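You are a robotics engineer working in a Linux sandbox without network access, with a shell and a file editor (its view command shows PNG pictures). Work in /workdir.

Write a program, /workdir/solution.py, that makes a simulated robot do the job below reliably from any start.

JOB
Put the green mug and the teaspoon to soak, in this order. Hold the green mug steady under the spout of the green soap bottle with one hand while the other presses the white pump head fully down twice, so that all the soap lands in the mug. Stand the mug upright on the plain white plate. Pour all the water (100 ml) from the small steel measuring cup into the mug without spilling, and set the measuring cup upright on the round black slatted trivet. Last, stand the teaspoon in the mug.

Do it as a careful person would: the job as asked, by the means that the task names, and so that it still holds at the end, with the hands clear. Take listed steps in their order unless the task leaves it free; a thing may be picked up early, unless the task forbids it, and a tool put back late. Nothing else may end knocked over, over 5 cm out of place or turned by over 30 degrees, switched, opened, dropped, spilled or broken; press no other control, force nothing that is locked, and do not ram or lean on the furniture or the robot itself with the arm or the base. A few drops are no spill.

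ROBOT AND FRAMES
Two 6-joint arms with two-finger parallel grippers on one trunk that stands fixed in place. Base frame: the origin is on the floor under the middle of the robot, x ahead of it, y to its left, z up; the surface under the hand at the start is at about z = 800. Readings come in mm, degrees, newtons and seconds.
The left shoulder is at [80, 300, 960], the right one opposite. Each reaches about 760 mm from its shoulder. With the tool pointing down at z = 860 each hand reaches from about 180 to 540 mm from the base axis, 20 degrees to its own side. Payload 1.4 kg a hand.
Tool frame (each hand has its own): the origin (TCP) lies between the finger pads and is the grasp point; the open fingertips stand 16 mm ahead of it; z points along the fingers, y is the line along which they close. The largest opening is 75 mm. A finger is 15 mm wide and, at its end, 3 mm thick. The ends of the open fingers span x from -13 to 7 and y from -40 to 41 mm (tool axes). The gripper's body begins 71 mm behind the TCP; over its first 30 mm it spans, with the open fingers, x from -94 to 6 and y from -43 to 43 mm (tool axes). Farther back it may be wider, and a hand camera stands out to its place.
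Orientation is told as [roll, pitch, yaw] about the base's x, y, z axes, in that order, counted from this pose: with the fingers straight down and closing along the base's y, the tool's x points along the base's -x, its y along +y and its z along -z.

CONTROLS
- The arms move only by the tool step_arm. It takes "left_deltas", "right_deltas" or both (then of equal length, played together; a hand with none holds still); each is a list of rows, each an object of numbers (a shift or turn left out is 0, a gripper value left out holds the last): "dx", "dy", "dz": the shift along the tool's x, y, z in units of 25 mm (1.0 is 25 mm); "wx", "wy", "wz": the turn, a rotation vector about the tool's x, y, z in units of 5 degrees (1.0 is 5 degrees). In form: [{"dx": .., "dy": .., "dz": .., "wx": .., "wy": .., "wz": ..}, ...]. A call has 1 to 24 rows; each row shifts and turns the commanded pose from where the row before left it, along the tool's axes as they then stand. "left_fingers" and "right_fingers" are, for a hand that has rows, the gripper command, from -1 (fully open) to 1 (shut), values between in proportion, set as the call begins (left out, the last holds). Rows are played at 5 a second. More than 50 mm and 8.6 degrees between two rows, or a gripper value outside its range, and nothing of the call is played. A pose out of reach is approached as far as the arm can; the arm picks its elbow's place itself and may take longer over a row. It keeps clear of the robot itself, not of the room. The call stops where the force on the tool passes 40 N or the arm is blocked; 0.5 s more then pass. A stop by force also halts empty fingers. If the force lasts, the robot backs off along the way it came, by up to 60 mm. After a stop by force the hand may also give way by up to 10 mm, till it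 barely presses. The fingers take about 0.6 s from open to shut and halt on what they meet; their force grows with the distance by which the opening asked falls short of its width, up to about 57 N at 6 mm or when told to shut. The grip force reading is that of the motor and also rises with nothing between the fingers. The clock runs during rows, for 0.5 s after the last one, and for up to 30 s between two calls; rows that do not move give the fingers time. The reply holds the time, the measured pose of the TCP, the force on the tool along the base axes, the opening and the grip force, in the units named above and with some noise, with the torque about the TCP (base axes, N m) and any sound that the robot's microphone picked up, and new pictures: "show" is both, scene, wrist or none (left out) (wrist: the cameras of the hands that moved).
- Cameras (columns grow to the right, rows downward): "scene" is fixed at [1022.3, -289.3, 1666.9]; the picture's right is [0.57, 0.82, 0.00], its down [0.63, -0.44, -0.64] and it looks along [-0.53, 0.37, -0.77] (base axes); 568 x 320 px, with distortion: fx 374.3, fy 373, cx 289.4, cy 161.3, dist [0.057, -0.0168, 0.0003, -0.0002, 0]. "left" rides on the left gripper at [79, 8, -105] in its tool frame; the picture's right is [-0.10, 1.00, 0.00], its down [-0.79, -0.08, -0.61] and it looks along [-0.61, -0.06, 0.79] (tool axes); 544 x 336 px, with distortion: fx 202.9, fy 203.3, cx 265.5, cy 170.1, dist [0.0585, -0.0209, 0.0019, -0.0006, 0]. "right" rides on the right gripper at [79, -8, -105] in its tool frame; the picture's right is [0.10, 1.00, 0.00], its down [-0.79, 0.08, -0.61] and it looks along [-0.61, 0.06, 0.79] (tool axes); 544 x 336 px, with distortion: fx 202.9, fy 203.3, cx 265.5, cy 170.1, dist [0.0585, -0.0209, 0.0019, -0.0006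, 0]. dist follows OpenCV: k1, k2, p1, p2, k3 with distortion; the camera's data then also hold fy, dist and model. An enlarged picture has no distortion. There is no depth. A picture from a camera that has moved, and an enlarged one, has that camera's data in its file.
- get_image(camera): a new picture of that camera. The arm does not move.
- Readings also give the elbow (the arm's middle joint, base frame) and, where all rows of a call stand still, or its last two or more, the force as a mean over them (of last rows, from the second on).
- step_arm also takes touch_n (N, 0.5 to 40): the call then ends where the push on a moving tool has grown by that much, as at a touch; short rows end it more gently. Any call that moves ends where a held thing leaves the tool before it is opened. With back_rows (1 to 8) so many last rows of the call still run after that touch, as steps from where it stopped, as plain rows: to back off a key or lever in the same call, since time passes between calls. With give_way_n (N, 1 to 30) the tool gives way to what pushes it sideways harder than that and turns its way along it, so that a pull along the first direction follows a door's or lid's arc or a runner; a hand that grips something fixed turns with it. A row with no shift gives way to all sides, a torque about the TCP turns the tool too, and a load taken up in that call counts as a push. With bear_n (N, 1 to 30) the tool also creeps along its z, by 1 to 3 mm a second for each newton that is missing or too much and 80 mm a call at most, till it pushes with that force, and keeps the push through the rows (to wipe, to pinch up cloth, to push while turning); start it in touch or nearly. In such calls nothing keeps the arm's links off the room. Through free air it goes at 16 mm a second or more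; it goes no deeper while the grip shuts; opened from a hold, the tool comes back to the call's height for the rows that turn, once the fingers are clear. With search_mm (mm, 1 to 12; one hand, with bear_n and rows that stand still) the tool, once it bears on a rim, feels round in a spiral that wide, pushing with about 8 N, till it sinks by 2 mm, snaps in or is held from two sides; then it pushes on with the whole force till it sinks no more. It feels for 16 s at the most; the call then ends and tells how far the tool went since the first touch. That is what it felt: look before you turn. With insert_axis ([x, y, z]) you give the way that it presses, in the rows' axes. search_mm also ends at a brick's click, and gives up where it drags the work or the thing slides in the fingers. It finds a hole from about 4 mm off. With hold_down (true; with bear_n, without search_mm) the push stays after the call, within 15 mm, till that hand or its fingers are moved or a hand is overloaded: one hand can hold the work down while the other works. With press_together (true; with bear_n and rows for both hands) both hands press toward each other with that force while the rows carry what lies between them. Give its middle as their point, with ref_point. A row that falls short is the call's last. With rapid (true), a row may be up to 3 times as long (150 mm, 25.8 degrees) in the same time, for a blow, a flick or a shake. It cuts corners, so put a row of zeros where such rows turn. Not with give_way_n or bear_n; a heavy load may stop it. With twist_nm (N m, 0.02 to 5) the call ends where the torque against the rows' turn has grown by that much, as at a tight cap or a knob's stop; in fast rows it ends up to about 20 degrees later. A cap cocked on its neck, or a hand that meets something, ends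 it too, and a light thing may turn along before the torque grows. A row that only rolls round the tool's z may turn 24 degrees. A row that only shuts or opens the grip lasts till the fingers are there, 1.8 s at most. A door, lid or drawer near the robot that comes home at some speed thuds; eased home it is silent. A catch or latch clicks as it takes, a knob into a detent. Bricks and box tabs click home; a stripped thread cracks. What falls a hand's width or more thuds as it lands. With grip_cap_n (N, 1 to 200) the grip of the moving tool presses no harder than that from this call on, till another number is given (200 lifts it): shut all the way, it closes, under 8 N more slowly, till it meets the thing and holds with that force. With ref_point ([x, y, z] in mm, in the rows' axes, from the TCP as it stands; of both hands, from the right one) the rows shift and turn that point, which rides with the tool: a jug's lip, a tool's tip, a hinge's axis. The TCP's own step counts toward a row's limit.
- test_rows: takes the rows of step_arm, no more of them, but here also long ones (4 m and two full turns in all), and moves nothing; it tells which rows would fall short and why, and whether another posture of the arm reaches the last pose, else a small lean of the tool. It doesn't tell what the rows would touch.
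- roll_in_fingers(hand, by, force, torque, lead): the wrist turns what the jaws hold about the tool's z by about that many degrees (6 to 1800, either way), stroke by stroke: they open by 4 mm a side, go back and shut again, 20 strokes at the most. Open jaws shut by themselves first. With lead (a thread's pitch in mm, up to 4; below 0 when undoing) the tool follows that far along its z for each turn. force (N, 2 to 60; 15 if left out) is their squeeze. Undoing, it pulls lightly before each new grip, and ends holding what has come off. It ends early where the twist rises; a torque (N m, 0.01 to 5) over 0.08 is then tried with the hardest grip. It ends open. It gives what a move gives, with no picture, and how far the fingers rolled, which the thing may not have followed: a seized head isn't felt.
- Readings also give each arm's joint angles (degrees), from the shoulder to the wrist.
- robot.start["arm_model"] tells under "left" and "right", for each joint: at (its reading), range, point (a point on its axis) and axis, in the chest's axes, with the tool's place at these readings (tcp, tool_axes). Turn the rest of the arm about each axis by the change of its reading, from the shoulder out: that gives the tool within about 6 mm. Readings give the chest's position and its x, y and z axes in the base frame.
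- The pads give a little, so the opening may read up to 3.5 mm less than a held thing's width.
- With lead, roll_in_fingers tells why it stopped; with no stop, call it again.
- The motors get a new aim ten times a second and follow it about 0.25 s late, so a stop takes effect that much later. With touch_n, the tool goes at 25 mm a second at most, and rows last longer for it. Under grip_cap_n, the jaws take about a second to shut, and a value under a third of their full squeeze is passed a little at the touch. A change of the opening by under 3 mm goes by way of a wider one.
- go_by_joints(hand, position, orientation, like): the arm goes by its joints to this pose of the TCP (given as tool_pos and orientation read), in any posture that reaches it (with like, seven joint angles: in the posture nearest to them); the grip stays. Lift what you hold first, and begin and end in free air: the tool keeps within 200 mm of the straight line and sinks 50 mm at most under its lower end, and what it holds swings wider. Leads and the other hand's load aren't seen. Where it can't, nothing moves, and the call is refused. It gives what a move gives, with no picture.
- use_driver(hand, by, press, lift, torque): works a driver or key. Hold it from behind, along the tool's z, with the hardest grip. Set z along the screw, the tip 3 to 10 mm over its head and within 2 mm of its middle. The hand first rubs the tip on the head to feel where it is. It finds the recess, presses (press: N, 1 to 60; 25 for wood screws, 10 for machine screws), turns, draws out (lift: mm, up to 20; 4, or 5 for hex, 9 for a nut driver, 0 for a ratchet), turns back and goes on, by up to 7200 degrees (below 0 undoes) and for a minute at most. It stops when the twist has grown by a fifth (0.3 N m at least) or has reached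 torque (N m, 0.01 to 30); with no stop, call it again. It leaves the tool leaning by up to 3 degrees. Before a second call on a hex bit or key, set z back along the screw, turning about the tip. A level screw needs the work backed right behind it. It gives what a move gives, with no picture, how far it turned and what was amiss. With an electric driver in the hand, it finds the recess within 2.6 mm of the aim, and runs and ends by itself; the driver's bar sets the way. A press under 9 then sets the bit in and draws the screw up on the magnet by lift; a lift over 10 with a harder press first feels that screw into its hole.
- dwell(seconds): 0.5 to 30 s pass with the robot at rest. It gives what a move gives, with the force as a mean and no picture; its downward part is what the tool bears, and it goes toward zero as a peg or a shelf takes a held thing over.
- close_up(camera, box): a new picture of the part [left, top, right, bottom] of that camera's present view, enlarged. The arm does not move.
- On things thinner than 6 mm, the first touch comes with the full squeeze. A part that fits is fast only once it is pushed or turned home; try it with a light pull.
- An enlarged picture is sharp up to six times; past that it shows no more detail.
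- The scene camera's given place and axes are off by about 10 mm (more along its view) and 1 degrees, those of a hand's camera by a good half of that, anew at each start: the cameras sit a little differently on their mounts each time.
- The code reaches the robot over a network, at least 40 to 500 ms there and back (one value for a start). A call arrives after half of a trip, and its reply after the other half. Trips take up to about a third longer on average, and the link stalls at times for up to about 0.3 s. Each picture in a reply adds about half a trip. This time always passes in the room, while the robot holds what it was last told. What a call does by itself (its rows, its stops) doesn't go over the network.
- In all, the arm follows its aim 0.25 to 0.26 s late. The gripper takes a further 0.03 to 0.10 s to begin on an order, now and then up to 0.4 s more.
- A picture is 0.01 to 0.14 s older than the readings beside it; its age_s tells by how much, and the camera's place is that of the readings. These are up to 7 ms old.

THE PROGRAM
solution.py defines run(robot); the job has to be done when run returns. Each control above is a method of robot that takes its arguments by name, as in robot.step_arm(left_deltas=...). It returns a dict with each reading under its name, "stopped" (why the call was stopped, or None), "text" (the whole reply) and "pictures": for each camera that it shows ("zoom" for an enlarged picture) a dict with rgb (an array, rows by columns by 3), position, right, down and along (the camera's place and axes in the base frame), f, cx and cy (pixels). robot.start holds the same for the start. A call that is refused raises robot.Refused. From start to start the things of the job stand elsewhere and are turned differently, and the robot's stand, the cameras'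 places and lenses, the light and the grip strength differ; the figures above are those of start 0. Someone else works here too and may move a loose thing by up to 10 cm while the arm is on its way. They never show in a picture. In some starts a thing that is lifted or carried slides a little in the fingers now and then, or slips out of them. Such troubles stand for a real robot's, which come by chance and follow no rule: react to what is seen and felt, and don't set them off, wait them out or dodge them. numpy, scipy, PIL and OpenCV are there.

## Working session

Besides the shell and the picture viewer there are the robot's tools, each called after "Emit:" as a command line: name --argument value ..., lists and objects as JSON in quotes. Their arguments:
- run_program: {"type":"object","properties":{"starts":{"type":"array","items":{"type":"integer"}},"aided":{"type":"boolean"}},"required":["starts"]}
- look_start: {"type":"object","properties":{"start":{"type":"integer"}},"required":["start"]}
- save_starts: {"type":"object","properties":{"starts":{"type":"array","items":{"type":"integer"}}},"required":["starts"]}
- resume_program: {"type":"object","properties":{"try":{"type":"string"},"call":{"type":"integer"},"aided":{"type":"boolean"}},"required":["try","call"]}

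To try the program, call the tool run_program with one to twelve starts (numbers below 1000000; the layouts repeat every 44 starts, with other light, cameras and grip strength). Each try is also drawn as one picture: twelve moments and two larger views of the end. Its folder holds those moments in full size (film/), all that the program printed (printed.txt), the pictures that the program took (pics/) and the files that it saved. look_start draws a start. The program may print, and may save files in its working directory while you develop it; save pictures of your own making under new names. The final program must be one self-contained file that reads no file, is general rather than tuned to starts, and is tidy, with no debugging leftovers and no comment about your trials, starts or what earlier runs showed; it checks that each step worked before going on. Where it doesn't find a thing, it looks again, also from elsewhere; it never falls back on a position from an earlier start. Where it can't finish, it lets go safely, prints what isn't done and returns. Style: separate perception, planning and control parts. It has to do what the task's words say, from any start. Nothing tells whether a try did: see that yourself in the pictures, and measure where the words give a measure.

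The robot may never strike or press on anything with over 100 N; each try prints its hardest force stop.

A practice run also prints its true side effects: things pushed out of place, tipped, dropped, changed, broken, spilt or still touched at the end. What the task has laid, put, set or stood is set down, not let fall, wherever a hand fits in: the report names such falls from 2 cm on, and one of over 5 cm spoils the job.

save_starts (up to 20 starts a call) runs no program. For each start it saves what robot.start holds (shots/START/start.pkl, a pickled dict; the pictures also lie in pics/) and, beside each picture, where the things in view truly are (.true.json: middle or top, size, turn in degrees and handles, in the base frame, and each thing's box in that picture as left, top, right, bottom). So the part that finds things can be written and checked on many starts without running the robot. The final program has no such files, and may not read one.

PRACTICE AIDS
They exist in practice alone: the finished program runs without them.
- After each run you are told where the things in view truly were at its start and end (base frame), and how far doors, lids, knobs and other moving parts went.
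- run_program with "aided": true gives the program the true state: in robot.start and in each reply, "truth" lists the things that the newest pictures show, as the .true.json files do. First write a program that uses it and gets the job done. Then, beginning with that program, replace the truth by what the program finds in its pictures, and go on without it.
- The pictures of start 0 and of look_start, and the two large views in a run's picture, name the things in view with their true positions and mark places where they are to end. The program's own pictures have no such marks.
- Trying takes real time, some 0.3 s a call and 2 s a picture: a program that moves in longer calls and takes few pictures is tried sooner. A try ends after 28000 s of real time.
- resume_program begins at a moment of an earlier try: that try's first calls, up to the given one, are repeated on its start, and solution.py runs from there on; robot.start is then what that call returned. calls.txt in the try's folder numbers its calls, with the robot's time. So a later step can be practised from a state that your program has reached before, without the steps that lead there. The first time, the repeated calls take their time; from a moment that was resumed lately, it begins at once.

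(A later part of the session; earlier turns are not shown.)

```bash
cd /workdir && cat src/d_control.py src/a_geometry.py
```

```text
from c_planning import *  # dev-only

# ======================================================================================
# CONTROL: moving the soft arms
# ======================================================================================

ROW_SHIFT, ROW_TURN, ROW_JOINT = 42.0, 7.0, 7.0
MAX_ROWS, EASE_ROWS = 24, 3
FULL_OPENING = 75.0
MAX_LAG = 230.0


class Arm:
    """One arm. Paths are joint angles as the motors read them.

    The command leads each joint by its friction and is raised by the sag under the load.
    """

    def __init__(self, robot, side):
        self.robot, self.side, self.listener = robot, side, None
        self.load_point, self.load = np.zeros(3), 0.0
        self._read(robot.start)
        self._forget_command()

    def _read(self, reply):
        self.reply = reply
        self.joints = read_joints(reply, self.side)
        self.opening = reply[self.side + "_gripper_width"]

    def _forget_command(self):
        self.aim, self.goal = self.joints.copy(), self.joints.copy()
        self.lead, self.bias = np.zeros(6), np.zeros(6)

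    def _sag(self, joints, load):
        return joint_sag(joints, self.side, self.load_point, load)

    def rows(self, aims):
        """Rows of step_arm that take the command through these joint angles."""
        poses = forward(np.vstack([self.aim, aims]), self.side)
        steps = untwist(inverse(poses[:-1]) @ poses[1:]) / np.repeat([25.0, 5.0], 3)
        return [dict(zip(("dx", "dy", "dz", "wx", "wy", "wz"), map(float, step))) for step in steps]

    def can_play(self, aims):
        """Whether the robot would take the command through all these joint angles."""
        return "fall short" not in self.robot.test_rows(**{self.side + "_deltas": self.rows(aims)})["text"]

    def _play(self, aims, **options):
        """Play one call, and tell if the command went where it was told; if not, take it from the readings."""
        reply = self.robot.step_arm(**{self.side + "_deltas": self.rows(aims)}, **options)
        self._read(reply)
        self.listener(reply)
        if reply["stopped"]:
            self._forget_command()
            raise Trouble(f"the {self.side} arm was stopped: {reply['stopped']}")
        if "out of reach" in reply["text"]:
            self._forget_command()
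            self.aim -= self._sag(self.joints, self.load)
            return False
        self.aim = aims[-1]
        return True

    def follow(self, path, speed=1.0, load=None):
        """Go along a path as far as the robot will, and tell if that is all. With load, the weight borne changes to it on the way."""
        path = np.vstack([self.goal, path])
        loads = np.linspace(self.load, self.load if load is None else load, len(path))
        leads = [self.lead]
        for step in np.diff(path, axis=0):
            leads.append(np.clip(leads[-1] + 2.0 * step, -DEADBAND, DEADBAND))
        aims = np.vstack([self.aim, (path + self.bias + leads - self._sag(path, loads))[1:]])
        aims = np.clip(aims, JOINT_LOW - [0, 1, 1.5, 0.7, 0.7, 0.7], JOINT_HIGH + 0.7)
        poses = forward(aims, self.side)
        steps = untwist(inverse(poses[:-1]) @ poses[1:])
        cost = np.max([length(steps[:, :3]) / ROW_SHIFT, length(steps[:, 3:]) / ROW_TURN,
                       np.abs(np.diff(aims, axis=0)).max(1) / ROW_JOINT], axis=0) / speed
        progress = np.r_[0.0, np.cumsum(cost + 1e-6)]
        calls = int(np.ceil(progress[-1] / (MAX_ROWS - EASE_ROWS - 1)))
        for call in range(calls):
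            share = progress[-1] / calls
            count = int(np.ceil(share)) + (EASE_ROWS if share > 0.4 else 1)
            pace = np.minimum(np.minimum(np.arange(count), np.arange(count)[::-1]) + 1.0, EASE_ROWS + 1)
            at = share * (call + np.cumsum(pace) / pace.sum())
            part = np.stack([np.interp(at, progress, column) for column in np.c_[aims, path, leads, loads].T], -1)
            if not self.can_play(part[:, :6]):
                return False
            self.goal, self.lead, self.load = part[-1, 6:12], part[-1, 12:18], part[-1, 18]
            if not self._play(part[:, :6]):
                return False
        return True

    def miss(self):
        """How far the tool reads from where it should be."""
        return length(forward(self.joints, self.side)[:3, 3] - forward(self.goal, self.side)[:3, 3])

    def hindered(self):
        """Whether a joint trails its command by more than friction and load explain."""
        return (np.abs(self.aim + self._sag(self.joints, self.load) - self.joints) > DEADBAND + 2.0).any()

    def settle(self):
        """Nudge the command until the joints read what they should."""
        for within in (2.0, 2.0, 2.0, 5.0, 5.0, 5.0):
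            error = self.goal - self.joints
            if self.miss() < within and np.abs(error).max() < within / 2.0 or within > 2.0 and self.hindered():
                return
            way = np.sign(error) * (np.abs(error) > 0.3 * DEADBAND)
            slack = np.where(way == 0, 0.0, way * DEADBAND - self.lead)
            self.bias += np.where(np.abs(slack) < 0.5 * DEADBAND, 0.9 * error * np.abs(way),
                                  way * np.maximum(np.abs(error) - np.abs(slack), 0.0))
            self.lead = self.lead + slack
            self.follow(self.goal[None], 0.5)

    def fingers(self, opening, force=200.0):
        """Open to a width; at zero, shut with at most that force."""
        command = float(np.clip(1.0 - 2.0 * opening / FULL_OPENING, -1.0, 1.0))
        self._play(np.tile(self.aim, (6, 1)), grip_cap_n=force, **{self.side + "_fingers": command})

    def _pressing(self, bottom, share=1.0):
        return np.linspace(self.aim, pressing_aim(bottom, self.side, share) + self.bias + self.lead, 10)

    def can_stroke(self, bottom):
        return self.can_play(self._pressing(bottom)[1:])

    def stroke(self, bottom):
        """Press down toward these joint angles and let up again in one call, with as much force to spare as there is room for."""
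        firmer = (self._pressing(bottom, share) for share in (1.3, 1.2, 1.1))
        near = (down for down in firmer if length(np.diff(carry(forward(down[::9], self.side), FINGERTIP), axis=0)) < MAX_LAG)
        down = next((down for down in near if self.can_play(down[1:])), self._pressing(bottom))
        self._play(np.vstack([down[1:], np.tile(down[-1], (6, 1)), down[-2::-1]]))

    def softness(self):
        """How far the load's point sinks for each newton."""
        places = carry(forward(np.array([self.goal, self.goal + self._sag(self.goal, 1.0)]), self.side), self.load_point)
        return places[0, 2] - places[1, 2]


class Mover:
    """Moves both arms among the things. Poses are where the tools truly are."""

    WATCH_DISTANCE = 90.0

    def __init__(self, arms, planner):
        self.arms, self.planner, self.belief = arms, planner, planner.belief
        self.floor, self.trails = TABLE_Z, {}
        for arm in arms.values():
            arm.listener = self.belief.read

    def held(self, side):
        return next((name for name, holder in self.belief.holder.items() if holder == side), None)

    def space(self, side):
        return self.planner.space(side, hollow=("mug",), floor=self.floor)

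    def _route(self, side, joints):
        arm, name = self.arms[side], self.held(side)
        router = Router(self.space(side), arm.opening, name, None if name is None else inverse(self.belief.local(name)))
        legs = router.route(arm.goal, joints)
        if legs is None and side in self.trails:
            legs = router.route_back(arm.goal, joints, self.trails[side])
        if legs:
            self.trails[side] = np.vstack(legs)
        return legs

    def go(self, side, joints, watch=None):
        """Take an arm to a posture along a free route, if there is one; call watch shortly before it arrives."""
        arm, speed = self.arms[side], 0.9 if self.held(side) is None else 0.6
        if np.abs(joints - arm.goal).max() < 0.5:
            return True
        legs = joint_room(joints) > 0.0 and self._route(side, joints)
        for leg in legs or ():
            near = length(forward(leg, side)[:, :3, 3] - forward(joints, side)[:3, 3]) < self.WATCH_DISTANCE
            if watch is not None and near[-1] and not near[0]:
                if not arm.follow(leg[:near.argmax()], speed):
                    return False
                watch()
                leg = leg[near.argmax():]
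            if not arm.follow(leg, speed):
                return False
        return bool(legs)

    def go_to(self, side, tool, watch=None):
        return self.go(side, self.space(side).joints(tool), watch)

    def sweep(self, side, tools, speed=0.4, load=None):
        """Take the tool through these poses."""
        path = self.space(side).joints(tools)
        if joint_room(path).min() < -1.0 or not self.arms[side].follow(path, speed, load):
            raise Trouble(f"the {side} arm does not reach")

    def goal(self, side):
        return self.space(side).tool(self.arms[side].goal)

    def glide(self, side, tool, speed=0.4, load=None):
        self.sweep(side, between(self.goal(side), tool, 8), speed, load)

    def aim(self, side, tool, speed=0.4):
        """Go straight to a pose and correct what the soft joints leave."""
        self.glide(side, tool, speed)
        self.arms[side].settle()
        if self.arms[side].miss() > 9.0:
            raise Trouble(f"something holds the {side} hand up")

    def rise(self, side, height):
        """Lift an empty hand out from among the things."""
        arm = self.arms[side]
        if self.belief.tool(side)[2, 3] < height - 15.0:
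            for leg in way_up(self.planner.space(side, hollow=("mug",)), arm.goal, arm.opening, height) or ():
                if not arm.follow(leg, 0.5):
                    return

    def headroom(self, side, tool):
        """How far to lift a thing that has been taken at this pose: something may stand out over it."""
        name, heights = self.held(side), np.array([22.0, 35.0, HOVER])
        load = load_beads(name, inverse(self.belief.local(name)))
        costs = self.space(side).strain(raised(tool, heights)[:, None], self.arms[side].opening, load, tuple(PROFILES))
        return heights[np.argmin(costs - 0.03 * heights)]

    def sweep_high(self, side, tools, height, ignore):
        """Take the held thing through these poses, raised by as much of a height as there is room for. Tells if there was a way."""
        name, shares = self.held(side), np.array([0.0, 0.5, 1.0])
        lifts = height * np.outer(shares, ramp(np.arange(len(tools) + 1), 0.0, 0.25 * len(tools)))
        lifts[:, -1] = height
        paths = raised(np.concatenate([tools, tools[-1:]]), lifts)
        costs = self.space(side).strain(paths, self.arms[side].opening, load_beads(name, inverse(self.belief.local(name))), ignore)
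        if np.isfinite(costs).any():
            self.sweep(side, paths[np.argmin(costs - 2.0 * shares)], 0.8)
        return np.isfinite(costs).any()

    def back_off(self, side):
        """Draw open fingers back from what they have let go of, as far as there is room, and lift them."""
        space, start = self.planner.space(side, hollow=("mug",)), self.goal(side)
        aways = start @ shift(np.outer([-35.0, -22.0, -10.0, 0.0], UP))
        costs = space.strain(np.stack([aways, raised(aways, 30.0), raised(aways, 60.0)], 1), self.arms[side].opening)
        away = aways[np.argmin(costs + [0.0, 0.5, 1.0, 1.5])] if np.isfinite(costs).any() else start
        self.glide(side, away, 0.2, load=0.0)
        self.glide(side, raised(away, 60.0))

    def park(self, side):
        if not self.go(side, PARK[side]):
            self.rise(side, CLEAR_HEIGHT)
            if not self.go(side, PARK[side]):
                raise Trouble(f"the {side} arm finds no way back")
"""Soak a mug and a teaspoon: soap, plate, water, trivet, spoon.

The file has five parts: geometry, perception, planning, control and the job itself.
Lengths are in mm, angles in degrees, forces in N. Poses are 4x4 matrices in the base frame.
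"""
from collections import Counter
from contextlib import suppress
from dataclasses import dataclass, field, replace
from itertools import product

import cv2
import numpy as np
from scipy.spatial.distance import cdist
from scipy.spatial.transform import Rotation

# ======================================================================================
# GEOMETRY: poses, the arms, the things of the job
# ======================================================================================

TABLE_Z = 800.0
SIDES = ("left", "right")
SIGN = {"left": 1.0, "right": -1.0}
UP = np.array([0.0, 0.0, 1.0])


class Trouble(Exception):
    """A step did not work out; it may be tried again."""


class GiveUp(Exception):
    """The job cannot be finished."""


def other_side(side):
    return "right" if side == "left" else "left"


def wrap(angle):
    return (np.asarray(angle) + 180.0) % 360.0 - 180.0


def length(vectors):
    return np.linalg.norm(vectors, axis=-1)


def direction(azimuth):
    """Horizontal unit vectors."""
    a = np.radians(azimuth)
    return np.stack([np.cos(a), np.sin(a), np.zeros_like(a)], -1)


def azimuth_of(vectors):
    return np.degrees(np.arctan2(vectors[..., 1], vectors[..., 0]))


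def shift(offset):
    offset = np.asarray(offset, float)
    result = np.tile(np.eye(4), offset.shape[:-1] + (1, 1))
    result[..., :3, 3] = offset
    return result


def turn(axis, angle):
    """Turn about the x, y or z axis."""
    angle = np.radians(np.asarray(angle, float))
    i, j = {"x": (1, 2), "y": (2, 0), "z": (0, 1)}[axis]
    result = np.tile(np.eye(4), angle.shape + (1, 1))
    result[..., i, i] = result[..., j, j] = np.cos(angle)
    result[..., j, i] = np.sin(angle)
    result[..., i, j] = -np.sin(angle)
    return result


def twist(six):
    """Pose from a shift and a rotation vector."""
    six = np.asarray(six, float)
    result = shift(six[..., :3])
    matrices = Rotation.from_rotvec(np.radians(six[..., 3:]).reshape(-1, 3)).as_matrix()
    result[..., :3, :3] = matrices.reshape(six.shape[:-1] + (3, 3))
    return result


def untwist(poses):
    """Shift and rotation vector of a pose."""
    vectors = Rotation.from_matrix(poses[..., :3, :3].reshape(-1, 3, 3)).as_rotvec()
    return np.concatenate([poses[..., :3, 3], np.degrees(vectors).reshape(poses.shape[:-2] + (3,))], -1)


def inverse(poses):
    result = np.zeros_like(poses)
    result[..., :3, :3] = np.swapaxes(poses[..., :3, :3], -1, -2)
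    result[..., :3, 3] = -(result[..., :3, :3] @ poses[..., :3, 3:])[..., 0]
    result[..., 3, 3] = 1.0
    return result


def carry(poses, points):
    """Points given in a frame, seen from the frame's parent."""
    points = np.asarray(points, float)
    if points.ndim == 1:
        return poses[..., :3, :3] @ points + poses[..., :3, 3]
    return points @ np.swapaxes(poses[..., :3, :3], -1, -2) + poses[..., None, :3, 3]


def standing(x, y, yaw=0.0, z=TABLE_Z):
    """Pose of a thing that stands upright."""
    x, y, yaw, z = np.broadcast_arrays(x, y, yaw, z)
    return shift(np.stack([x, y, z], -1)) @ turn("z", yaw)


def yaw_of(poses):
    return azimuth_of(poses[..., :3, 0])


def lean_of(poses):
    return np.degrees(np.arccos(np.clip(poses[..., 2, 2], -1.0, 1.0)))


def on_table(pose):
    return pose[2, 3] < TABLE_Z + 4.0 and lean_of(pose) < 3.0


def stood_up(poses, level):
    """Where things with these poses stand once they are let go on a level."""
    return standing(poses[..., 0, 3], poses[..., 1, 3], yaw_of(poses), level)


def between(first, last, count):
    """Evenly spaced poses on the straight way from one pose to another."""
    return first @ twist(np.linspace(0.0, 1.0, count)[:, None] * untwist(inverse(first) @ last))


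# ---- The arm. Joints: base yaw, shoulder, elbow, wrist pitch, wrist side, roll. ----

FINGERS_DOWN = np.diag([-1.0, 1.0, -1.0, 1.0])
UPPER_ARM = 264.0
FOREARM = np.array([245.0, 0.0, 60.0])
SHOULDER_OFFSET = 20.0
WRIST_LINK = 74.0
WRIST_TO_TCP = np.array([44.0, 0.0, 166.3])
JOINT_LOW = np.array([-130.0, -86.0, 16.0, -87.0, -87.0, -117.0])
JOINT_HIGH = np.array([130.0, 116.0, 173.0, 87.0, 87.0, 117.0])
STIFFNESS = np.array([80.0, 80.0, 80.0, 10.0, 10.0, 10.0])
DEADBAND = np.array([0.2, 0.55, 0.48, 0.4, 0.4, 0.35])


def arm_root(side):
    return np.array([60.0, 300.0 * SIGN[side], 960.0])


def pointing(position, heading, tilt):
    """Tool pose whose fingers close level and tilt from straight down toward a heading."""
    return shift(position) @ turn("z", heading) @ turn("y", -np.asarray(tilt, float)) @ FINGERS_DOWN


def link_poses(joints, side):
    """Frames of the six joints, and the tool's."""
    q = np.moveaxis(np.asarray(joints, float), -1, 0)
    base = shift(arm_root(side)) @ turn("z", q[0])
    upper = base @ shift([SHOULDER_OFFSET, 0, 0]) @ turn("y", q[1])
    fore = upper @ shift([0, 0, UPPER_ARM]) @ turn("y", q[2] - 90.0)
    pitch = fore @ shift(FOREARM) @ turn("y", q[3] - 90.0)
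    wrist = pitch @ shift([0, 0, -WRIST_LINK]) @ turn("x", q[4])
    roll = wrist @ turn("z", q[5])
    return base, upper, fore, pitch, wrist, roll, roll @ FINGERS_DOWN @ shift(WRIST_TO_TCP)


def forward(joints, side):
    return link_poses(joints, side)[-1]


def backward(poses, side):
    """Joint angles for tool poses; NaN where the wrist is out of reach."""
    wrist = carry(poses, -WRIST_TO_TCP) - arm_root(side)
    yaw = azimuth_of(wrist)
    hand = turn("z", -yaw) @ poses @ FINGERS_DOWN
    pitch = np.arctan2(hand[..., 0, 2], hand[..., 2, 2])
    sideways = np.degrees(np.arcsin(np.clip(-hand[..., 1, 2], -1.0, 1.0)))
    roll = np.degrees(np.arctan2(hand[..., 1, 0], hand[..., 1, 1]))
    out = length(wrist[..., :2]) - SHOULDER_OFFSET + WRIST_LINK * np.sin(pitch)
    up = wrist[..., 2] + WRIST_LINK * np.cos(pitch)
    fore = length(FOREARM)
    cosine = (out ** 2 + up ** 2 - UPPER_ARM ** 2 - fore ** 2) / (2.0 * UPPER_ARM * fore)
    bend = np.arccos(np.where(np.abs(cosine) <= 1.0, cosine, np.nan))
    shoulder = np.degrees(np.arctan2(out, up) - np.arctan2(fore * np.sin(bend), UPPER_ARM + fore * np.cos(bend)))
    elbow = np.degrees(bend + np.arctan2(FOREARM[2], FOREARM[0]))
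    return np.stack([yaw, shoulder, elbow, wrap(np.degrees(pitch) + 180.0 - shoulder - elbow), sideways, roll], -1)


def joint_room(joints):
    """Degrees left to the nearest joint limit; negative where there is no solution."""
    room = np.minimum(joints - JOINT_LOW, JOINT_HIGH - joints).min(-1)
    return np.where(np.isnan(room), -99.0, room)


def joint_sag(joints, side, point, weight):
    """How far the soft joints give under a weight that hangs at a point of the tool."""
    *frames, tool = link_poses(joints, side)
    where = carry(tool, point)
    torques = [(np.cross(where - frame[..., :3, 3], -UP) * frame[..., :3, axis]).sum(-1)
               for frame, axis in zip(frames, (2, 1, 1, 1, 0, 2))]
    return np.degrees(np.stack(torques, -1) / 1000.0 / STIFFNESS) * np.asarray(weight)[..., None]


def read_joints(reply, side):
    rotation = Rotation.from_euler("xyz", reply[side + "_orientation"], degrees=True)
    tool = twist(np.r_[reply[side + "_tool_pos"], np.degrees(rotation.as_rotvec())]) @ FINGERS_DOWN
    joints = backward(tool, side)
    if np.isnan(joints).any() or joints[2] < 30.0:
        a, sign = reply[side + "_joint angles"], SIGN[side]
        joints = np.array([-sign * a[0], a[1], a[3], a[4], sign * (a[5] - 90.0), sign * a[6]])
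    return joints
```

```bash
cd /workdir && cat src/c_planning.py | head -330
```

```text
from b_perception import *  # dev-only

# ======================================================================================
# PLANNING: free space, routes, grasps and the order of moves
# ======================================================================================

LEVER = np.array([10.0, 10.0, 7.5, 4.2, 3.2, 2.5])
HOVER = 50.0
NARROW, ON_EDGE = 20.0, 3.3
PUMP_FORCE = 16.0
CLEAR_HEIGHT = 1090.0
BENT_ELBOW = 32.0


def posture(side, x, y, z, heading, tilt):
    """Joint angles for a pose of the left tool, or for its mirror image."""
    return backward(pointing([x, y * SIGN[side], z], heading * SIGN[side], tilt), side)


PARK = {side: posture(side, 230, 430, 1130, 35, 45) for side in SIDES}
SURVEY = {side: [posture(side, *pose) for pose in ((270, 370, 1090, 20, 24), (270, 280, 1090, -10, 24), (250, 160, 1090, -40, 24))]
          for side in SIDES}


def travel(first, last):
    """About how far the arm's parts move between two postures."""
    return length((last - first) * LEVER)


def raised(poses, height):
    return shift(np.multiply.outer(height, UP)) @ poses


def descents(poses):
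    """For each pose, the way straight down to it."""
    return raised(poses[:, None], np.linspace(HOVER, 0.0, 3))


def combinations(*choices):
    return [grid.ravel() for grid in np.meshgrid(*[np.asarray(c, float) for c in choices], indexing="ij")]


def shortfall(values, plenty):
    return (1.0 - np.clip(values / plenty, 0.0, 1.0)) ** 2


def sphere_gap(these, those):
    return (cdist(these[:, :3], those[:, :3]) - those[:, 3]).min(1) - these[:, 3]


class Space:
    """Where one arm can go among the things and the other arm, as the belief has them."""

    FAR, OWN_MARGIN, BERTH = 60.0, 15.0, {"roll": 14.0, "jug": 8.0}

    def __init__(self, belief, table, side, without=(), hollow=(), other_arm=True, floor=TABLE_Z):
        self.side, self.table, self.floor = side, table, floor
        self.base, self.offset = belief.base(side), belief.model_joints(side) - belief.joints[side]
        self.drums, self.clouds = [("mast", MAST, False)], []
        for name, (solid, pose) in belief.obstacles().items():
            if name not in without and belief.holder.get(name) != side:
                (x, y, z), berth = pose[:3, 3], self.BERTH.get(name, 0.0)
                self.drums += [(name, (x, y, radius + berth, z + bottom, z + top + berth), name in hollow) for radius, bottom, top in solid.drums]
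                self.clouds += [(name, move_beads(pose, solid.beads))] if len(solid.beads) else []
        if other_arm:
            other = other_side(side)
            self.clouds += [("arm", move_beads(belief.base(other), part))
                            for part in arm_parts(belief.model_joints(other), other, belief.opening[other])]

    def joints(self, tools):
        """What the joints should read for the tool truly to be at these poses."""
        return backward(inverse(self.base) @ tools, self.side) - self.offset

    def tool(self, joints):
        return self.base @ forward(joints + self.offset, self.side)

    def arm(self, joints, opening):
        return [move_beads(self.base, part) for part in arm_parts(joints + self.offset, self.side, opening)]

    def gaps(self, spheres, ignore=()):
        """How far each sphere is from the nearest thing, leaving the table aside."""
        flat = spheres.reshape(-1, 4)
        x, y, z, radii = np.ascontiguousarray(flat.T, np.float32)
        gap = np.minimum(self.table.clutter_distance(flat), length(np.maximum(np.abs(flat[:, :3] - BEAM_MIDDLE) - BEAM_HALF, 0.0)))
        for name, (cx, cy, radius, bottom, top), hollow in self.drums:
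            near = np.flatnonzero((np.abs(x - cx) < radius + self.FAR + radii) & (np.abs(y - cy) < radius + self.FAR + radii))
            if name not in ignore and len(near):
                out, over = np.hypot(x[near] - cx, y[near] - cy) - radius, np.maximum(bottom - z[near], z[near] - top)
                out = np.abs(out + 2.0) - 2.0 if hollow else out
                distance = np.hypot(np.maximum(out, 0.0), np.maximum(over, 0.0)) + np.minimum(np.maximum(out, over), 0.0)
                gap[near] = np.minimum(gap[near], distance)
        gap = gap - radii
        for name, cloud in self.clouds:
            low, high = (cloud[:, :3] - cloud[:, 3:]).min(0) - self.FAR, (cloud[:, :3] + cloud[:, 3:]).max(0) + self.FAR
            near = np.flatnonzero((y > low[1] - radii) & (y < high[1] + radii) & (z > low[2] - radii) & (z < high[2] + radii)
                                  & (x > low[0] - radii) & (x < high[0] + radii))
            if name not in ignore and len(near):
                gap[near] = np.minimum(gap[near], sphere_gap(flat[near], cloud))
        return np.minimum(gap, self.FAR).reshape(spheres.shape[:-1])

    def clearance(self, joints, opening, load=None, ignore=(), touching=False):
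        """The smallest gap of the arm and its load (beads in the tool's frame) in each posture.

        The load, or else the fingers, may meet the things in ignore; with touching, both may meet the table.
        """
        if len(joints) > 1500:
            return np.concatenate([self.clearance(part, opening, load, ignore, touching) for part in np.array_split(joints, 2)])
        parts = self.arm(joints, opening)
        gap = np.minimum(self.gaps(np.concatenate(parts[:2], 1), ignore if load is None else ()).min(1),
                         self.gaps(np.concatenate(parts[2:], 1)).min(1))
        hand = np.concatenate(parts[2 * touching:6], 1)
        if load is not None:
            carried = move_beads(self.tool(joints), load)
            gap = np.minimum(gap, self.gaps(carried, ignore).min(1))
            hand = hand if touching else np.concatenate([hand, carried], 1)
        gap = np.minimum(gap, (hand[..., 2] - hand[..., 3]).min(1) - self.floor)
        own = np.concatenate([parts[-1], np.tile(np.r_[arm_root(self.side) - 35.0 * UP, 65.0], (len(joints), 1, 1))], 1)
        hand = np.concatenate([hand[:, ::2], parts[4]], 1)[:, :, None]
        own_gap = (length(hand[..., :3] - own[:, None, :, :3]) - hand[..., 3] - own[:, None, :, 3]).min((1, 2))
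        return np.minimum(gap, own_gap - self.OWN_MARGIN)

    def strain(self, paths, opening, load=None, ignore=()):
        """A cost for each path of tool poses that grows near joint limits and obstacles."""
        joints = self.joints(paths)
        room = np.minimum(joint_room(joints), np.nan_to_num(0.6 * (joints[..., 2] - 20.0))).min(-1)
        able = (room > 1.0) & (np.abs(np.diff(joints, axis=-2)).max((-1, -2), initial=0.0) < 70.0)
        costs = np.full(len(paths), np.inf)
        if able.any():
            gap = self.clearance(joints[able].reshape(-1, 6), opening, load, ignore, True).reshape(able.sum(), -1).min(1)
            costs[able] = np.where(gap > 3.0, 3.0 * shortfall(room[able], 22.0) + 4.0 * shortfall(gap, 30.0), np.inf)
        return costs


def load_beads(name, hold):
    """A held thing's beads in the tool's frame; hold is the tool's pose in the thing's frame."""
    return move_beads(inverse(hold), SOLIDS[name].filled())


class Router:
    """Finds a way between two postures, as legs that are straight in the joints.

    A vessel that is held upright is kept level between the ends. Where it can, a load stays low over the table, so that
    a fall does little harm. The margin to obstacles tapers toward ends that lie closer to them.
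    """

    MARGINS, TAPER, STEP = (26.0, 14.0, 7.0), 0.16, 20.0
    CARRY_HEIGHT, END_ZONE = TABLE_Z + HOVER + 8.0, 90.0

    def __init__(self, space, opening, name=None, hold=None):
        self.space, self.opening = space, opening
        self.load = None if name is None else load_beads(name, hold)
        self.vessel_axis = hold[2, :3] if name in ("mug", "cup") else None
        self.rng = np.random.default_rng(1)

    def _uprights(self, start):
        """What to keep pointing up, in the tool's axes. A vessel that is askew may stay so; one that is tipped is left free."""
        present = self.space.tool(start)[2, :3]
        if self.vessel_axis is None or present @ self.vessel_axis < 0.7:
            return [None]
        return [self.vessel_axis] if present @ self.vessel_axis > 0.97 else [self.vessel_axis, present]

    def _underside(self, tools):
        """Over which spots the load is, and how high its lowest point."""
        carried = move_beads(tools, self.load)
        return carried[..., :2].mean(1), (carried[..., 2] - carried[..., 3]).min(1)

    def _lowered(self, tools):
        """These poses with the load at its carrying height at most, or near an end little higher than there."""
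        (spots, heights), (end_spots, end_heights) = self._underside(tools), self._underside(self.space.tool(self.ends))
        ceiling = (end_heights + 10.0 - np.maximum(cdist(spots, end_spots) - self.END_ZONE, 0.0)).max(1)
        return raised(tools, np.minimum(np.maximum(ceiling, self.CARRY_HEIGHT) - heights, 0.0))

    def _over_table(self, joints):
        spots, end_spots = (self._underside(self.space.tool(postures))[0] for postures in (joints, self.ends))
        return self.space.table.room(spots) >= min(self.space.table.room(end_spots).min() - 10.0, 45.0)

    def _level(self, joints):
        if self.up is None and not self.low:
            return joints
        tools = self.space.tool(joints)
        if self.up is not None:
            up = tools[:, :3, :3] @ self.up
            axis = np.cross(up, UP)
            sine = length(axis)[:, None] + 1e-9
            angles = np.degrees(np.arctan2(sine, up[:, 2:])) * ramp(travel(joints[:, None], self.ends).min(1), 0.0, 120.0)[:, None]
            tools[:, :3, :3] = twist(np.c_[0 * axis, axis / sine * angles])[:, :3, :3] @ tools[:, :3, :3]
        return self.space.joints(self._lowered(tools) if self.low else tools)

    def _legs(self, firsts, lasts):
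        firsts, lasts = np.broadcast_arrays(np.atleast_2d(firsts), np.atleast_2d(lasts))
        counts = 2 + np.int32(travel(firsts, lasts) / self.STEP)
        cuts = np.cumsum(counts)
        joints = self._level(np.vstack([np.linspace(a, b, n) for a, b, n in zip(firsts, lasts, counts)]))
        joints[cuts - counts], joints[cuts - 1] = firsts, lasts
        return np.split(joints, cuts[:-1])

    def _free(self, joints):
        free = joint_room(joints) > min(joint_room(self.ends).min(), 1.0) - 0.5
        free &= joints[:, 2] > min(self.ends[:, 2].min() - 5.0, BENT_ELBOW)
        if free.any():
            needed = np.minimum((self.end_gaps - 1.5 + self.TAPER * travel(joints[free, None], self.ends)).min(1), self.margin)
            free[free] = self.space.clearance(joints[free], self.opening, self.load) >= needed
        if self.low and free.any():
            free[free] = self._over_table(joints[free])
        return free

    def _passable(self, firsts, lasts):
        legs = self._legs(firsts, lasts)
        passable = np.array([travel(leg[1:], leg[:-1]).max() < 6.0 * self.STEP for leg in legs])
        for part in (slice(2, None, 4), slice(None)):
            checked = [leg[part] if len(leg) > 4 else leg for leg, ok in zip(legs, passable) if ok]
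            if checked:
                cuts = np.cumsum([0] + [len(leg) for leg in checked[:-1]])
                passable[passable] = np.logical_and.reduceat(self._free(np.vstack(checked)), cuts)
        return passable

    def _samples(self, count, width):
        share = np.clip(self.rng.uniform(-0.4, 1.4, (count, 1)), 0.0, 1.0)
        scatter = width * self.rng.uniform(0.1, 1.0, (count, 1)) * self.rng.standard_normal((count, 6)) / np.sqrt(LEVER * 10.0)
        tools = self.space.tool(self.ends[0] + share * (self.ends[1] - self.ends[0]) + scatter)
        tools = raised(tools, self.rng.uniform(0.0, 1.0, count) ** 2 * 220.0)
        joints = self.space.joints(tools[(tools[:, 0, 3] > 140.0) & (tools[:, 2, 3] < 1300.0)])
        joints = self._level(joints[joint_room(joints) > -20.0])
        return joints[self._free(joints)][:100]

    def _waypoints(self):
        """Grow a tree from each end till some posture can be reached from both."""
        trees = [[[end]] for end in self.ends]
        for width in (150.0, 220.0, 120.0, 300.0, 200.0, 400.0, 250.0, 300.0):
            nodes, grown = self._samples(500, width), []
            if not len(nodes):
                continue
            for tree in trees:
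                tips = np.array([branch[-1] for branch in tree])
                parents = (travel(nodes[:, None], tips) + [60.0 * len(branch) for branch in tree]).argmin(1)
                grown.append({i: tree[parents[i]] + [nodes[i]] for i in np.flatnonzero(self._passable(tips[parents], nodes))})
                tree += grown[-1].values()
            ways = [np.array(grown[0][i] + grown[1][i][-2::-1]) for i in grown[0] if i in grown[1]]
            if ways:
                return min(ways, key=lambda way: travel(way[1:], way[:-1]).sum())
        return None

    def route(self, start, goal):
        """The legs of a way from start to goal, or None."""
        self.ends = np.array([start, goal])
        self.end_gaps = self.space.clearance(self.ends, self.opening, self.load)
        manners = list(product(self._uprights(start), self.MARGINS, [False]))
        for self.up, self.margin, self.low in [manners[0][:2] + (True,)] * (self.load is not None) + manners:
            way = self.ends if self._passable(start, goal)[0] else self._waypoints()
            if way is not None:
                break
        else:
            return None
        legs = []
        while len(way) > 1:
            skip = 1 + np.flatnonzero(np.r_[True, self._passable(way[0], way[2:]) if len(way) > 2 else []]).max()
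            legs, way = legs + self._legs(way[0], way[skip]), way[skip:]
        return legs

    def route_back(self, start, goal, trail):
        """The legs of a way that leaves a tight spot along the trail by which the arm came, or None."""
        distances = travel(trail, start)
        back = np.vstack([start, trail[distances.argmin()::-1][:14]])
        gaps = self.space.clearance(back, self.opening, self.load)
        if distances.min() > 120.0 or travel(start, back[-1]) < 60.0 or gaps.min() < min(gaps[0] - 3.0, 3.0):
            return None
        legs = self.route(back[-1], goal)
        return legs and [back] + legs


def way_up(space, joints, opening, height):
    """Legs that lift an empty hand out from among the things, stepping aside first where that helps."""
    start, facing = space.tool(joints), turn("z", joints[0])
    tilts, heights = np.arange(0.0, 60.0, 1.5), np.linspace(start[2, 3], max(height, start[2, 3] + 10.0), 16)
    attitudes = facing @ turn("y", -tilts) @ inverse(facing) @ shift(-start[:3, 3]) @ start
    best = (-np.inf, None)
    for aside in [np.zeros(3)] + [way * direction(azimuth) for way in (20.0, 40.0, 70.0) for azimuth in np.arange(0.0, 360.0, 30.0)]:
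        first = space.joints(between(start, shift(aside) @ start, 6))
        places = start[:3, 3] + aside + np.outer(heights - start[2, 3], UP)
        options = space.joints(shift(places)[:, None] @ attitudes)
        able = (joint_room(options) > min(joint_room(joints), 2.0) - 0.5) & (options[..., 2] > min(joints[2], 28.0) - 0.5)
        rise = options[np.arange(len(heights)), np.maximum.accumulate(able.argmax(1))]
        path = np.vstack([first, rise])
        if able.any(1).all() and (joint_room(path) > -1.5).all():
            gaps = space.clearance(path, opening)
            gone = np.r_[0.0, np.cumsum(length(np.diff(space.tool(path)[:, :3, 3], axis=0)))]
            merit = np.minimum(gaps - np.minimum(gaps[0] + 0.6 * gone, 30.0), 0.0).min() - 0.05 * length(aside)
            best = max(best, (merit, [first, rise] if aside.any() else [rise]), key=lambda pair: pair[0])
    return best[1]


def viewpoints(space, belief, target, earlier=()):
    """Postures from which a hand's camera has a near, open and new view of a point, the best first.

    Earlier looks are given as the point looked at and the camera's place.
    """
    side, rng = space.side, np.random.default_rng(len(earlier))
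    heading, tilt, distance, u, v = rng.uniform([-80, 0, 200, -0.6, -0.6], [80, 55, 480, 0.6, -0.2], (1500, 5)).T
    attitudes = pointing(np.zeros(3), azimuth_of(target - arm_root(side)) + heading, tilt)
    rays = np.c_[u, v, np.ones_like(u)]
    seen = carry(belief.mount[side], rays * (distance / length(rays))[:, None])
    tools = shift(target - (attitudes[:, :3, :3] @ seen[..., None])[..., 0]) @ attitudes
    eyes = (tools @ belief.mount[side])[:, :3, 3]
    costs = space.strain(tools[:, None], NARROW) + distance / 100.0
    able = np.flatnonzero(np.isfinite(costs))
    if not len(able):
        return []
    joints, costs, eyes = space.joints(tools[able]), costs[able], eyes[able]
    toward = (eyes - target) / distance[able, None]
    line = target + toward[:, None] * np.arange(70.0, 200.0, 20.0)[:, None]
    costs += 3.0 * shortfall(space.gaps(np.concatenate([line, 0 * line[..., :1]], -1)).min(1), 25.0)
    costs += 3.0 * shortfall(toward[:, 2], 0.8) + travel(joints, belief.joints[side]) / 1000.0
    for eye in [eye for point, eye in earlier if length(point - target) < 80.0]:
        costs += 4.0 * shortfall(length(toward - (eye - target) / length(eye - target)), 0.8)
    costs[space.clearance(joints, NARROW) < 30.0] = np.inf
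    return [(costs[i], joints[i]) for i in np.argsort(costs)[:4] if np.isfinite(costs[i])]


@dataclass(eq=False)
class Grasp:
    """A way to hold a thing. Poses are the tool's in the thing's frame: as meant, and as it has come to be."""
    meant: np.ndarray
    opening: float
    widths: tuple
    cost: float = 0.0
    wobbles: np.ndarray = field(default_factory=lambda: np.eye(4)[None])
    wobble_costs: np.ndarray = field(default_factory=lambda: np.zeros(1))
    hold: np.ndarray = None

    def __post_init__(self):
```

```bash
cd /workdir && cat src/c_planning.py | sed -n 331,650p
```

```text
        self.hold = self.meant if self.hold is None else self.hold

    def approaches(self, pose):
        """Tool poses from which the closing fingers get this hold on a thing."""
        return pose @ self.wobbles @ self.meant

    def sag(self):
        """How far the thing has turned between the fingers."""
        return untwist(inverse(self.meant) @ self.hold)[4]

    def has_slid(self):
        """Whether the thing hangs askew or is on its way out of the fingers."""
        return abs(self.sag()) > 12.0 or (carry(self.hold, FINGERTIP) - carry(self.meant, FINGERTIP))[2] > 8.0

    def touchdown(self, radius):
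        """The tool's poses, from a vessel's seat, as its lowest edge lands and as it stands.

        A vessel that has sagged lands askew, and its seat turns it back between the fingers.
        """
        resting, foot = self.hold @ shift(PINCH) @ turn("y", -self.sag()) @ shift(-PINCH), arc(radius, 0.0)
        hanging = carry(resting @ inverse(self.hold), foot)
        return shift((foot - hanging)[hanging[:, 2].argmin()]) @ resting, resting


def mug_grasps():
    """The jaws take the handle or, better, pinch the wall, where the mug's weight cannot turn it between them."""
    handle = [Grasp(pointing([64, 0, 68], 180, tilt), 44, (9, 19), cost) for tilt, cost in ((32, 1.3), (45, 1.0), (58, 1.0))]
    handle += [Grasp(pointing([68, 0, 68], 180, 67), 44, (9, 19), 1.3)]
    handle += [Grasp(pointing([66, 0, 66], 0, tilt), 44, (9, 19), 2.0) for tilt in (0, 15)]
    return handle + [Grasp(pointing(37 * direction(azimuth) + height * UP, azimuth + way, tilt), 34, (2, 16), cost)
                     for azimuth in np.arange(60.0, 301.0, 30.0) for way in (90, -90)
                     for tilt, height, cost in ((15, 88, 1.0), (32, 88, 0.7), (45, 88, 0.5), (58, 88, 0.7), (66, 91, 4.0))]


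def cup_grasps():
    """The jaws take the flat handle by its edges, as deep between them as the hand's camera clears the table."""
    return [Grasp(pointing([along, 0, height], heading, tilt), 44, (13, 22), cost) for along, height, heading, tilt, cost in
            ((78, 42, 180, 0, 0.4), (76, 42, 180, 15, 0.2), (74, 42, 180, 28, 0), (72, 42, 180, 40, 0), (72, 42, 180, 50, 0),
             (88, 42, 180, 50, 0.3), (88, 43, 180, 56, 0.4), (88, 49, 180, 59, 1.0),
             (66, 42, 0, 0, 0.4), (66, 42, 0, 15, 0.4), (66, 42, 0, 28, 0.4), (68, 43, 0, 40, 0.6))]


def spoon_grasps():
    """The fingertips go down to the table. Jaws may slope the more, the higher the handle lies where they take it."""
    grasps = []
    for along, steepest, cost in ((72.0, 9.0, 0.0), (86.0, 6.0, 0.3), (48.0, 24.0, 0.3)):
        slope, skew = combinations(np.linspace(-steepest, steepest, 5), (0, 10, -10, 20, -20))
        wobbles = raised(shift([along, 0, 0]), 0.18 * np.abs(slope)) @ turn("z", skew) @ turn("x", slope) @ shift([-along, 0, 0])
        for heading, tilt in zip(*combinations((0, 180), (0, 15, 30, 43))):
            hold = pointing([along, 0, 0], heading, tilt) @ shift([-6.0 * min(tilt / 15.0, 1.0), 0, -16])
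            grasps.append(Grasp(hold, 26, (0.6, 10), cost, wobbles, 1.5 * (slope / steepest) ** 2 + (skew / 18.0) ** 2))
    return grasps


def spoon_holds(grasp, width):
    """Poses of the spoon in the tool's frame: flat as it lay or, between narrow jaws, rolled onto either edge."""
    if width > ON_EDGE:
        return inverse(grasp.meant)[None]
    along = carry(grasp.meant, [0.0, 0.0, 16.0])[0]
    heights = np.interp([along - 6.0, along, along + 6.0], SPOON_HANDLE[:, 0], SPOON_HANDLE[:, 2])
    gripped = shift([along, 0.0, heights[1]]) @ turn("y", np.degrees(np.arctan2(heights[0] - heights[2], 12.0)))
    rolled = shift([along, 0.0, max(heights[1] - 2.0, 5.0)]) @ turn("y", 7.0) @ turn("x", [90.0, -90.0]) @ inverse(gripped)
    return inverse(grasp.meant) @ rolled


GRASPS = {"mug": mug_grasps(), "cup": cup_grasps(), "spoon": spoon_grasps()}


@dataclass
class Station:
    """The ways in which a held thing can do one step: for each, a few of its poses and a cost."""
    name: str
    paths: np.ndarray
    costs: np.ndarray
    meets: tuple = ()
    lets_go: bool = True

    def holds(self, grasp):
        """The holds on the way and at its end. The spoon is laid on the table as it was taken, however it has turned since."""
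        if self.lets_go and self.name != "spoon":
            return grasp.touchdown(SOLIDS[self.name].drums[0][0])
        return 2 * [grasp.meant if self.lets_go and not self.meets else grasp.hold]

    def rate(self, space, grasp):
        opening, (first, last) = grasp.opening if self.lets_go else grasp.widths[1], self.holds(grasp)
        tools = np.concatenate([self.paths[:, :-1] @ first, self.paths[:, -1:] @ last], 1)
        return self.costs + space.strain(tools, opening, load_beads(self.name, last), self.meets)

    def only(self, way):
        return Station(self.name, self.paths[[way]], np.zeros(1), self.meets, self.lets_go)


def seat_station(belief, name, support):
    """Stand a thing on a support, near its middle and with its handle away from the spoon."""
    centre = belief.pose(support)[:3, 3]
    limit = {"plate": 22.0, "trivet": 40.0}[support]
    homeward = [azimuth_of(arm_root(side) - centre) for side in SIDES]
    places = np.vstack([np.zeros(3)] + [share * limit * direction(way) for way in homeward for share in (0.5, 1.0)])
    place, yaw = combinations(range(len(places)), np.arange(0.0, 360.0, 15.0))
    offsets = places[place.astype(int)]
    seats = standing(*(centre + offsets)[:, :2].T, yaw, TABLE_Z + PROFILES[support][1][0])
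    costs = 0.8 * (length(offsets) / limit) ** 2
    if "spoon" in belief.anchor:
        handle_ends = carry(seats, SOLIDS[name].beads[:, :3].max(0))
        costs += 8.0 * shortfall(length((handle_ends - carry(belief.pose("spoon"), [70.0, 0.0, 0.0]))[:, :2]), 150.0)
    return Station(name, descents(seats), costs, (support,))


def spare_station(space, name):
    """Lay a thing down on bare table, to take it up in another way."""
    spots = space.table.spots()
    room = np.minimum(space.table.room(spots), space.gaps(np.c_[spots, np.full((len(spots), 2), [TABLE_Z + 15.0, 0.0])]) + 15.0)
    distances = np.array([length(spots - arm_root(side)[:2]) for side in SIDES])
    able = (room > 68.0) & (np.abs(shoulder_distance(spots) - 450.0) < 190.0)
    spots = spots[able][peaks(spots[able], -distances.max(0)[able], 55.0, 9 if name == "mug" else 14)]
    spot, yaw = combinations(range(len(spots)), np.arange(0.0, 360.0, 30.0 if name == "mug" else 15.0))
    seats = standing(*spots[spot.astype(int)].T, yaw)
    if name == "spoon":
        seats = seats @ shift([-50.0, 0, 0])
        seats = seats[space.table.room(carry(seats, np.array([SPOON_TIP, SPOON_HANDLE[-1]]))).min(1) > 35.0]
    return Station(name, descents(seats), np.zeros(len(seats)))


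def pouring(mug, angles, heading, lip, swing):
    """Poses of the cup as it tips, with its lip close over the middle of the mug."""
    tip, past_middle = np.radians(np.clip(angles, 0.1, 90.0)), 3.0
    height = MUG_HEIGHT + 9.0 + np.minimum(CUP_HEIGHT * np.cos(tip), (MUG_RADIUS + past_middle) / np.tan(tip))
    heading = heading + swing * np.asarray(angles) / 100.0
    return (shift(mug[:3, 3] + past_middle * direction(heading) + np.multiply.outer(height, UP)) @ turn("z", heading)
            @ turn("y", angles) @ turn("z", -lip) @ shift(-CUP_RADIUS * direction(lip) - CUP_HEIGHT * UP))


class PourStation(Station):
    LAST_ANGLE, LIFT = 104.0, 15.0
    WAYS = np.array(combinations(np.arange(0.0, 360.0, 15.0), (70, 90, 110, 130, 155, 180, 205, 230, 250, 270, 290), (0, 35, -35))).T

    def __init__(self, belief):
        angles = np.linspace(0.0, self.LAST_ANGLE, 5)
        paths = pouring(belief.pose("mug"), angles, *self.WAYS.T[..., None])
        paths = np.concatenate([raised(paths[:, :1], self.LIFT), paths], 1)
        super().__init__("cup", paths, 0.4 * np.abs(self.WAYS[:, 2]) / 35.0, ("mug",), False)


class SpoonStation(Station):
    """Lower the spoon into the mug, bowl first, leaning a little or not at all, and if possible in sight of the scene camera."""

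    def __init__(self, belief):
        lean, toward, spin, drop = combinations((0, 11, 22), np.arange(0.0, 360.0, 45.0), np.arange(0.0, 360.0, 20.0), (3, 13))
        lean, toward, spin, drop = (values[(lean > 0) | (toward == 0)] for values in (lean, toward, spin, drop))
        foot = belief.pose("mug")[:3, 3]
        above, mouth = foot + (MUG_HEIGHT + 22.0) * UP, foot + (MUG_HEIGHT - 35.0) * UP
        tips = foot + np.outer(MUG_FLOOR + drop, UP) - 0.62 * lean[:, None] * direction(toward)
        attitudes = turn("z", toward) @ turn("y", lean - 90.0) @ turn("x", spin) @ shift(-SPOON_TIP)
        paths = np.stack([shift(above) @ attitudes, shift(mouth) @ attitudes, shift(tips) @ attitudes], 1)
        super().__init__("spoon", paths, 0.5 * (lean / 22.0) ** 2 + 0.08 * drop, ("mug", "plate"))
        self.sight_line = beads([above + 30.0 * UP, belief.camera("scene")[:3, 3]], 80, 0)[:30]

    def rate(self, space, grasp):
        costs = super().rate(space, grasp)
        able = np.isfinite(costs)
        if able.any():
            arms = np.concatenate(space.arm(space.joints(self.paths[able, 0] @ grasp.hold), grasp.widths[1]), 1)
            costs[able] += 1.5 * shortfall(sphere_gap(arms.reshape(-1, 4), self.sight_line).reshape(len(arms), -1).min(1), 25.0)
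        return costs


def soap_paths(belief):
    """Poses of the mug before the spout and under it, and their costs."""
    bottle = belief.pose("bottle")
    aside, height, yaw = combinations((0, 8, -8, 15, -15), (24, 13), np.arange(0.0, 360.0, 12.0))
    holds = bottle @ standing(87.0, aside, yaw, height)
    return np.stack([shift(15.0 * bottle[:3, 0] + 5.0 * UP) @ holds, holds], 1), (aside / 11.0) ** 2 + 0.8 * (height < 20)


def press_paths(belief):
    """Tool poses with the fingertips over the pump head, on it, and at the end of its stroke."""
    top = carry(belief.pose("bottle"), PUMP_TOP)
    ways = combinations(np.arange(0.0, 360.0, 6.0), (20, 35, 48, 58, 66, 74, 82, 90), (0, 6), (0, 20, -20))
    heading, tilt, short, roll = ways
    steep = (short == 0) & (roll == 0) & (heading % 12 == 0)
    heading, tilt, short, roll = (values[(tilt > 80) | (tilt > 70) & (short == 0) | steep] for values in ways)
    touch = pointing(top - short[:, None] * direction(heading), heading, tilt) @ turn("z", roll) @ shift(-FINGERTIP)
    costs = ((tilt - 50.0) / 35.0) ** 2 + 0.3 * short + 0.04 * np.abs(roll)
    return np.stack([raised(touch, 25.0), touch, raised(touch, -PUMP_STROKE)], 1), costs


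def pressing_aim(joints, side, share=1.0):
    """The command under which the soft joints press the fingertips down."""
    return joints + joint_sag(joints, side, FINGERTIP, share * PUMP_FORCE)


def coarse(parts):
    """Fewer beads for the parts of an arm, in one list."""
    return np.vstack([part[..., ::3 if part.shape[-2] > 12 else 1, :].reshape(-1, 4) for part in parts])


@dataclass
class Press:
    """One of the press_paths, with the beads that the arm sweeps through, and those of its command."""
    way: int
    cost: float
    body: np.ndarray
    command: np.ndarray

    def cost_beside(self, body, command):
        """The cost beside the other arm. The robot keeps the commands of its arms apart too."""
        gaps = np.array([sphere_gap(body, self.body).min() - 8.0, sphere_gap(command, self.command).min() + 2.0])
        return self.cost + (3.0 * shortfall(gaps, 40.0) + 0.5 * np.maximum(-gaps, 0.0)).sum() if gaps.min() > -5.0 else np.inf


def holder_beads(space, joints, grasp):
    """An arm with the mug in its hand as it truly stands, and the arm as it is commanded."""
    mug = move_beads(space.tool(joints), load_beads("mug", grasp.hold))
    return coarse(space.arm(joints, grasp.widths[1]) + [mug[:24], mug[24:36], mug[36:-2]]), coarse(arm_parts(joints, space.side, grasp.widths[1]))


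class SoapStation(Station):
    """Hold the mug under the nozzle in such a way that the other hand can press the pump."""

    def __init__(self, planner):
        bottle = planner.belief.pose("bottle")
        super().__init__("mug", *soap_paths(planner.belief), (), False)
        self.stream = move_beads(bottle, beads([NOZZLE, NOZZLE - 60.0 * UP], 7, 4))
        self.presses = {side: self._presses(planner, side) for side in SIDES}

    @staticmethod
    def _presses(planner, side):
        space = planner.space(side, without=("bottle", "mug"), other_arm=False)
        paths, costs = press_paths(planner.belief)
        costs = costs + space.strain(paths, 2.0) + 2.0 * np.nan_to_num(np.abs(space.joints(paths[:, -1])[:, 4])) / 90.0
        able, presses = np.flatnonzero(np.isfinite(costs)), []
        marks = carry(paths[able, 1], np.array([-WRIST_TO_TCP, CAMERA_STALK[-1, :3]])).reshape(-1, 6)
        for way in able[peaks(marks, -costs[able], 18.0, 70)]:
            joints = space.joints(paths[way])
            aims = pressing_aim(joints[-1], side, np.linspace(0.0, 1.0, 6))
            if joint_room(aims).min() > 1.0:
                presses.append(Press(way, costs[way], coarse(space.arm(joints[::2], 2.0)), coarse(arm_parts(aims, side, 2.0))))
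        return presses

    def rate(self, space, grasp):
        costs, presses = super().rate(space, grasp), self.presses[other_side(space.side)]
        totals = np.full(len(costs), np.inf)
        for way in np.argsort(costs)[:40 * bool(presses)]:
            if costs[way] + presses[0].cost >= totals.min() + 0.3:
                break
            joints = space.joints(self.paths[way, -1] @ grasp.hold)
            if sphere_gap(np.vstack(space.arm(joints, grasp.widths[1])), self.stream).min() > 12.0:
                holder = holder_beads(space, joints, grasp)
                for press in presses:
                    if costs[way] + press.cost < min(totals[way], totals.min() + 1.5):
                        totals[way] = min(totals[way], costs[way] + press.cost_beside(*holder))
        return totals


class Planner:
    """Chooses hands, grasps and places so that all the steps left for a thing can be done."""

    REGRASP = 3.0

    def __init__(self, belief, table):
        self.belief, self.table = belief, table
        self.letdowns = Counter()

    def space(self, side, **options):
        return Space(self.belief, self.table, side, **options)

    def _spaces(self, name):
        return {side: self.space(side, without=(name,), hollow=("mug",), other_arm=False) for side in SIDES}

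    def _costs_ahead(self, name, stations, holds, spare=None):
        """What all steps cost from each hold on: if the next move is the first step, and if it is to lay the thing down."""
        spaces, picking = self._spaces(name), np.array([grasp.cost + self.letdowns[side, grasp] for side, grasp in holds])
        if spare is not None:
            placing = np.array([spare.rate(spaces[side], grasp) for side, grasp in holds]).reshape(len(holds), -1)
        ahead, lying = np.zeros(len(holds)), None
        for station in stations[::-1]:
            doing = ahead + [station.rate(spaces[side], grasp).min() if np.isfinite(cost) else np.inf
                             for (side, grasp), cost in zip(holds, ahead)]
            ahead = doing
            for _ in range(0 if spare is None else 2):
                lying = self.REGRASP + (placing + (picking + ahead)[:, None]).min(0)
                ahead = np.minimum(doing, (placing + lying).min(1, initial=np.inf))
        return ahead, doing, None if spare is None else placing + lying

    def picks(self, name, stations):
        """Ways to take a thing up, the best first, as (side, grasp, tool pose)."""
        spaces, pose, options = self._spaces(name), self.belief.pose(name), []
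        holds = [(side, grasp) for side in SIDES for grasp in GRASPS[name]]
        supports = () if on_table(pose) else tuple(PROFILES)
        for side, grasp in holds:
            tools = grasp.approaches(pose)
            costs = grasp.cost + grasp.wobble_costs + spaces[side].strain(descents(tools), grasp.opening, ignore=supports)
            options.append((costs.min() + self.letdowns[side, grasp], tools[costs.argmin()]))
        taking = np.array([cost for cost, _ in options])
        able, totals = np.flatnonzero(np.isfinite(taking)), np.full(len(holds), np.inf)
        totals[able] = taking[able] + self._costs_ahead(name, stations, [holds[i] for i in able])[0]
        if len(able) and totals.min() > taking.min() + self.REGRASP + 1.5 * len(stations):
            totals = taking + self._costs_ahead(name, stations, holds, spare_station(spaces["left"], name))[0]
        self.totals = np.sort(totals)  # dev-only
        return [(*holds[i], options[i][1]) for i in np.argsort(totals) if np.isfinite(totals[i])]

    def works(self, station, side, grasp):
        return np.isfinite(station.rate(self._spaces(station.name)[side], grasp)).any()

    def next_station(self, name, stations, side, grasp):
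        """Where a held thing goes next, and what each way of that station costs."""
        space = self._spaces(name)[side]
        direct = self._costs_ahead(name, stations, [(side, grasp)])[0][0]
        self.totals = [direct]  # dev-only
        if direct > self.REGRASP + 1.5 * len(stations):
            spare = spare_station(space, name)
            holds = [(side, replace(grasp, cost=np.inf))] + [(hand, other) for hand in SIDES for other in GRASPS[name]]
            _, doing, laying = self._costs_ahead(name, stations, holds, spare)
            if laying[0].min(initial=np.inf) < doing[0] - 0.5:
                return spare, laying[0]
        return stations[0], stations[0].rate(space, grasp)
```

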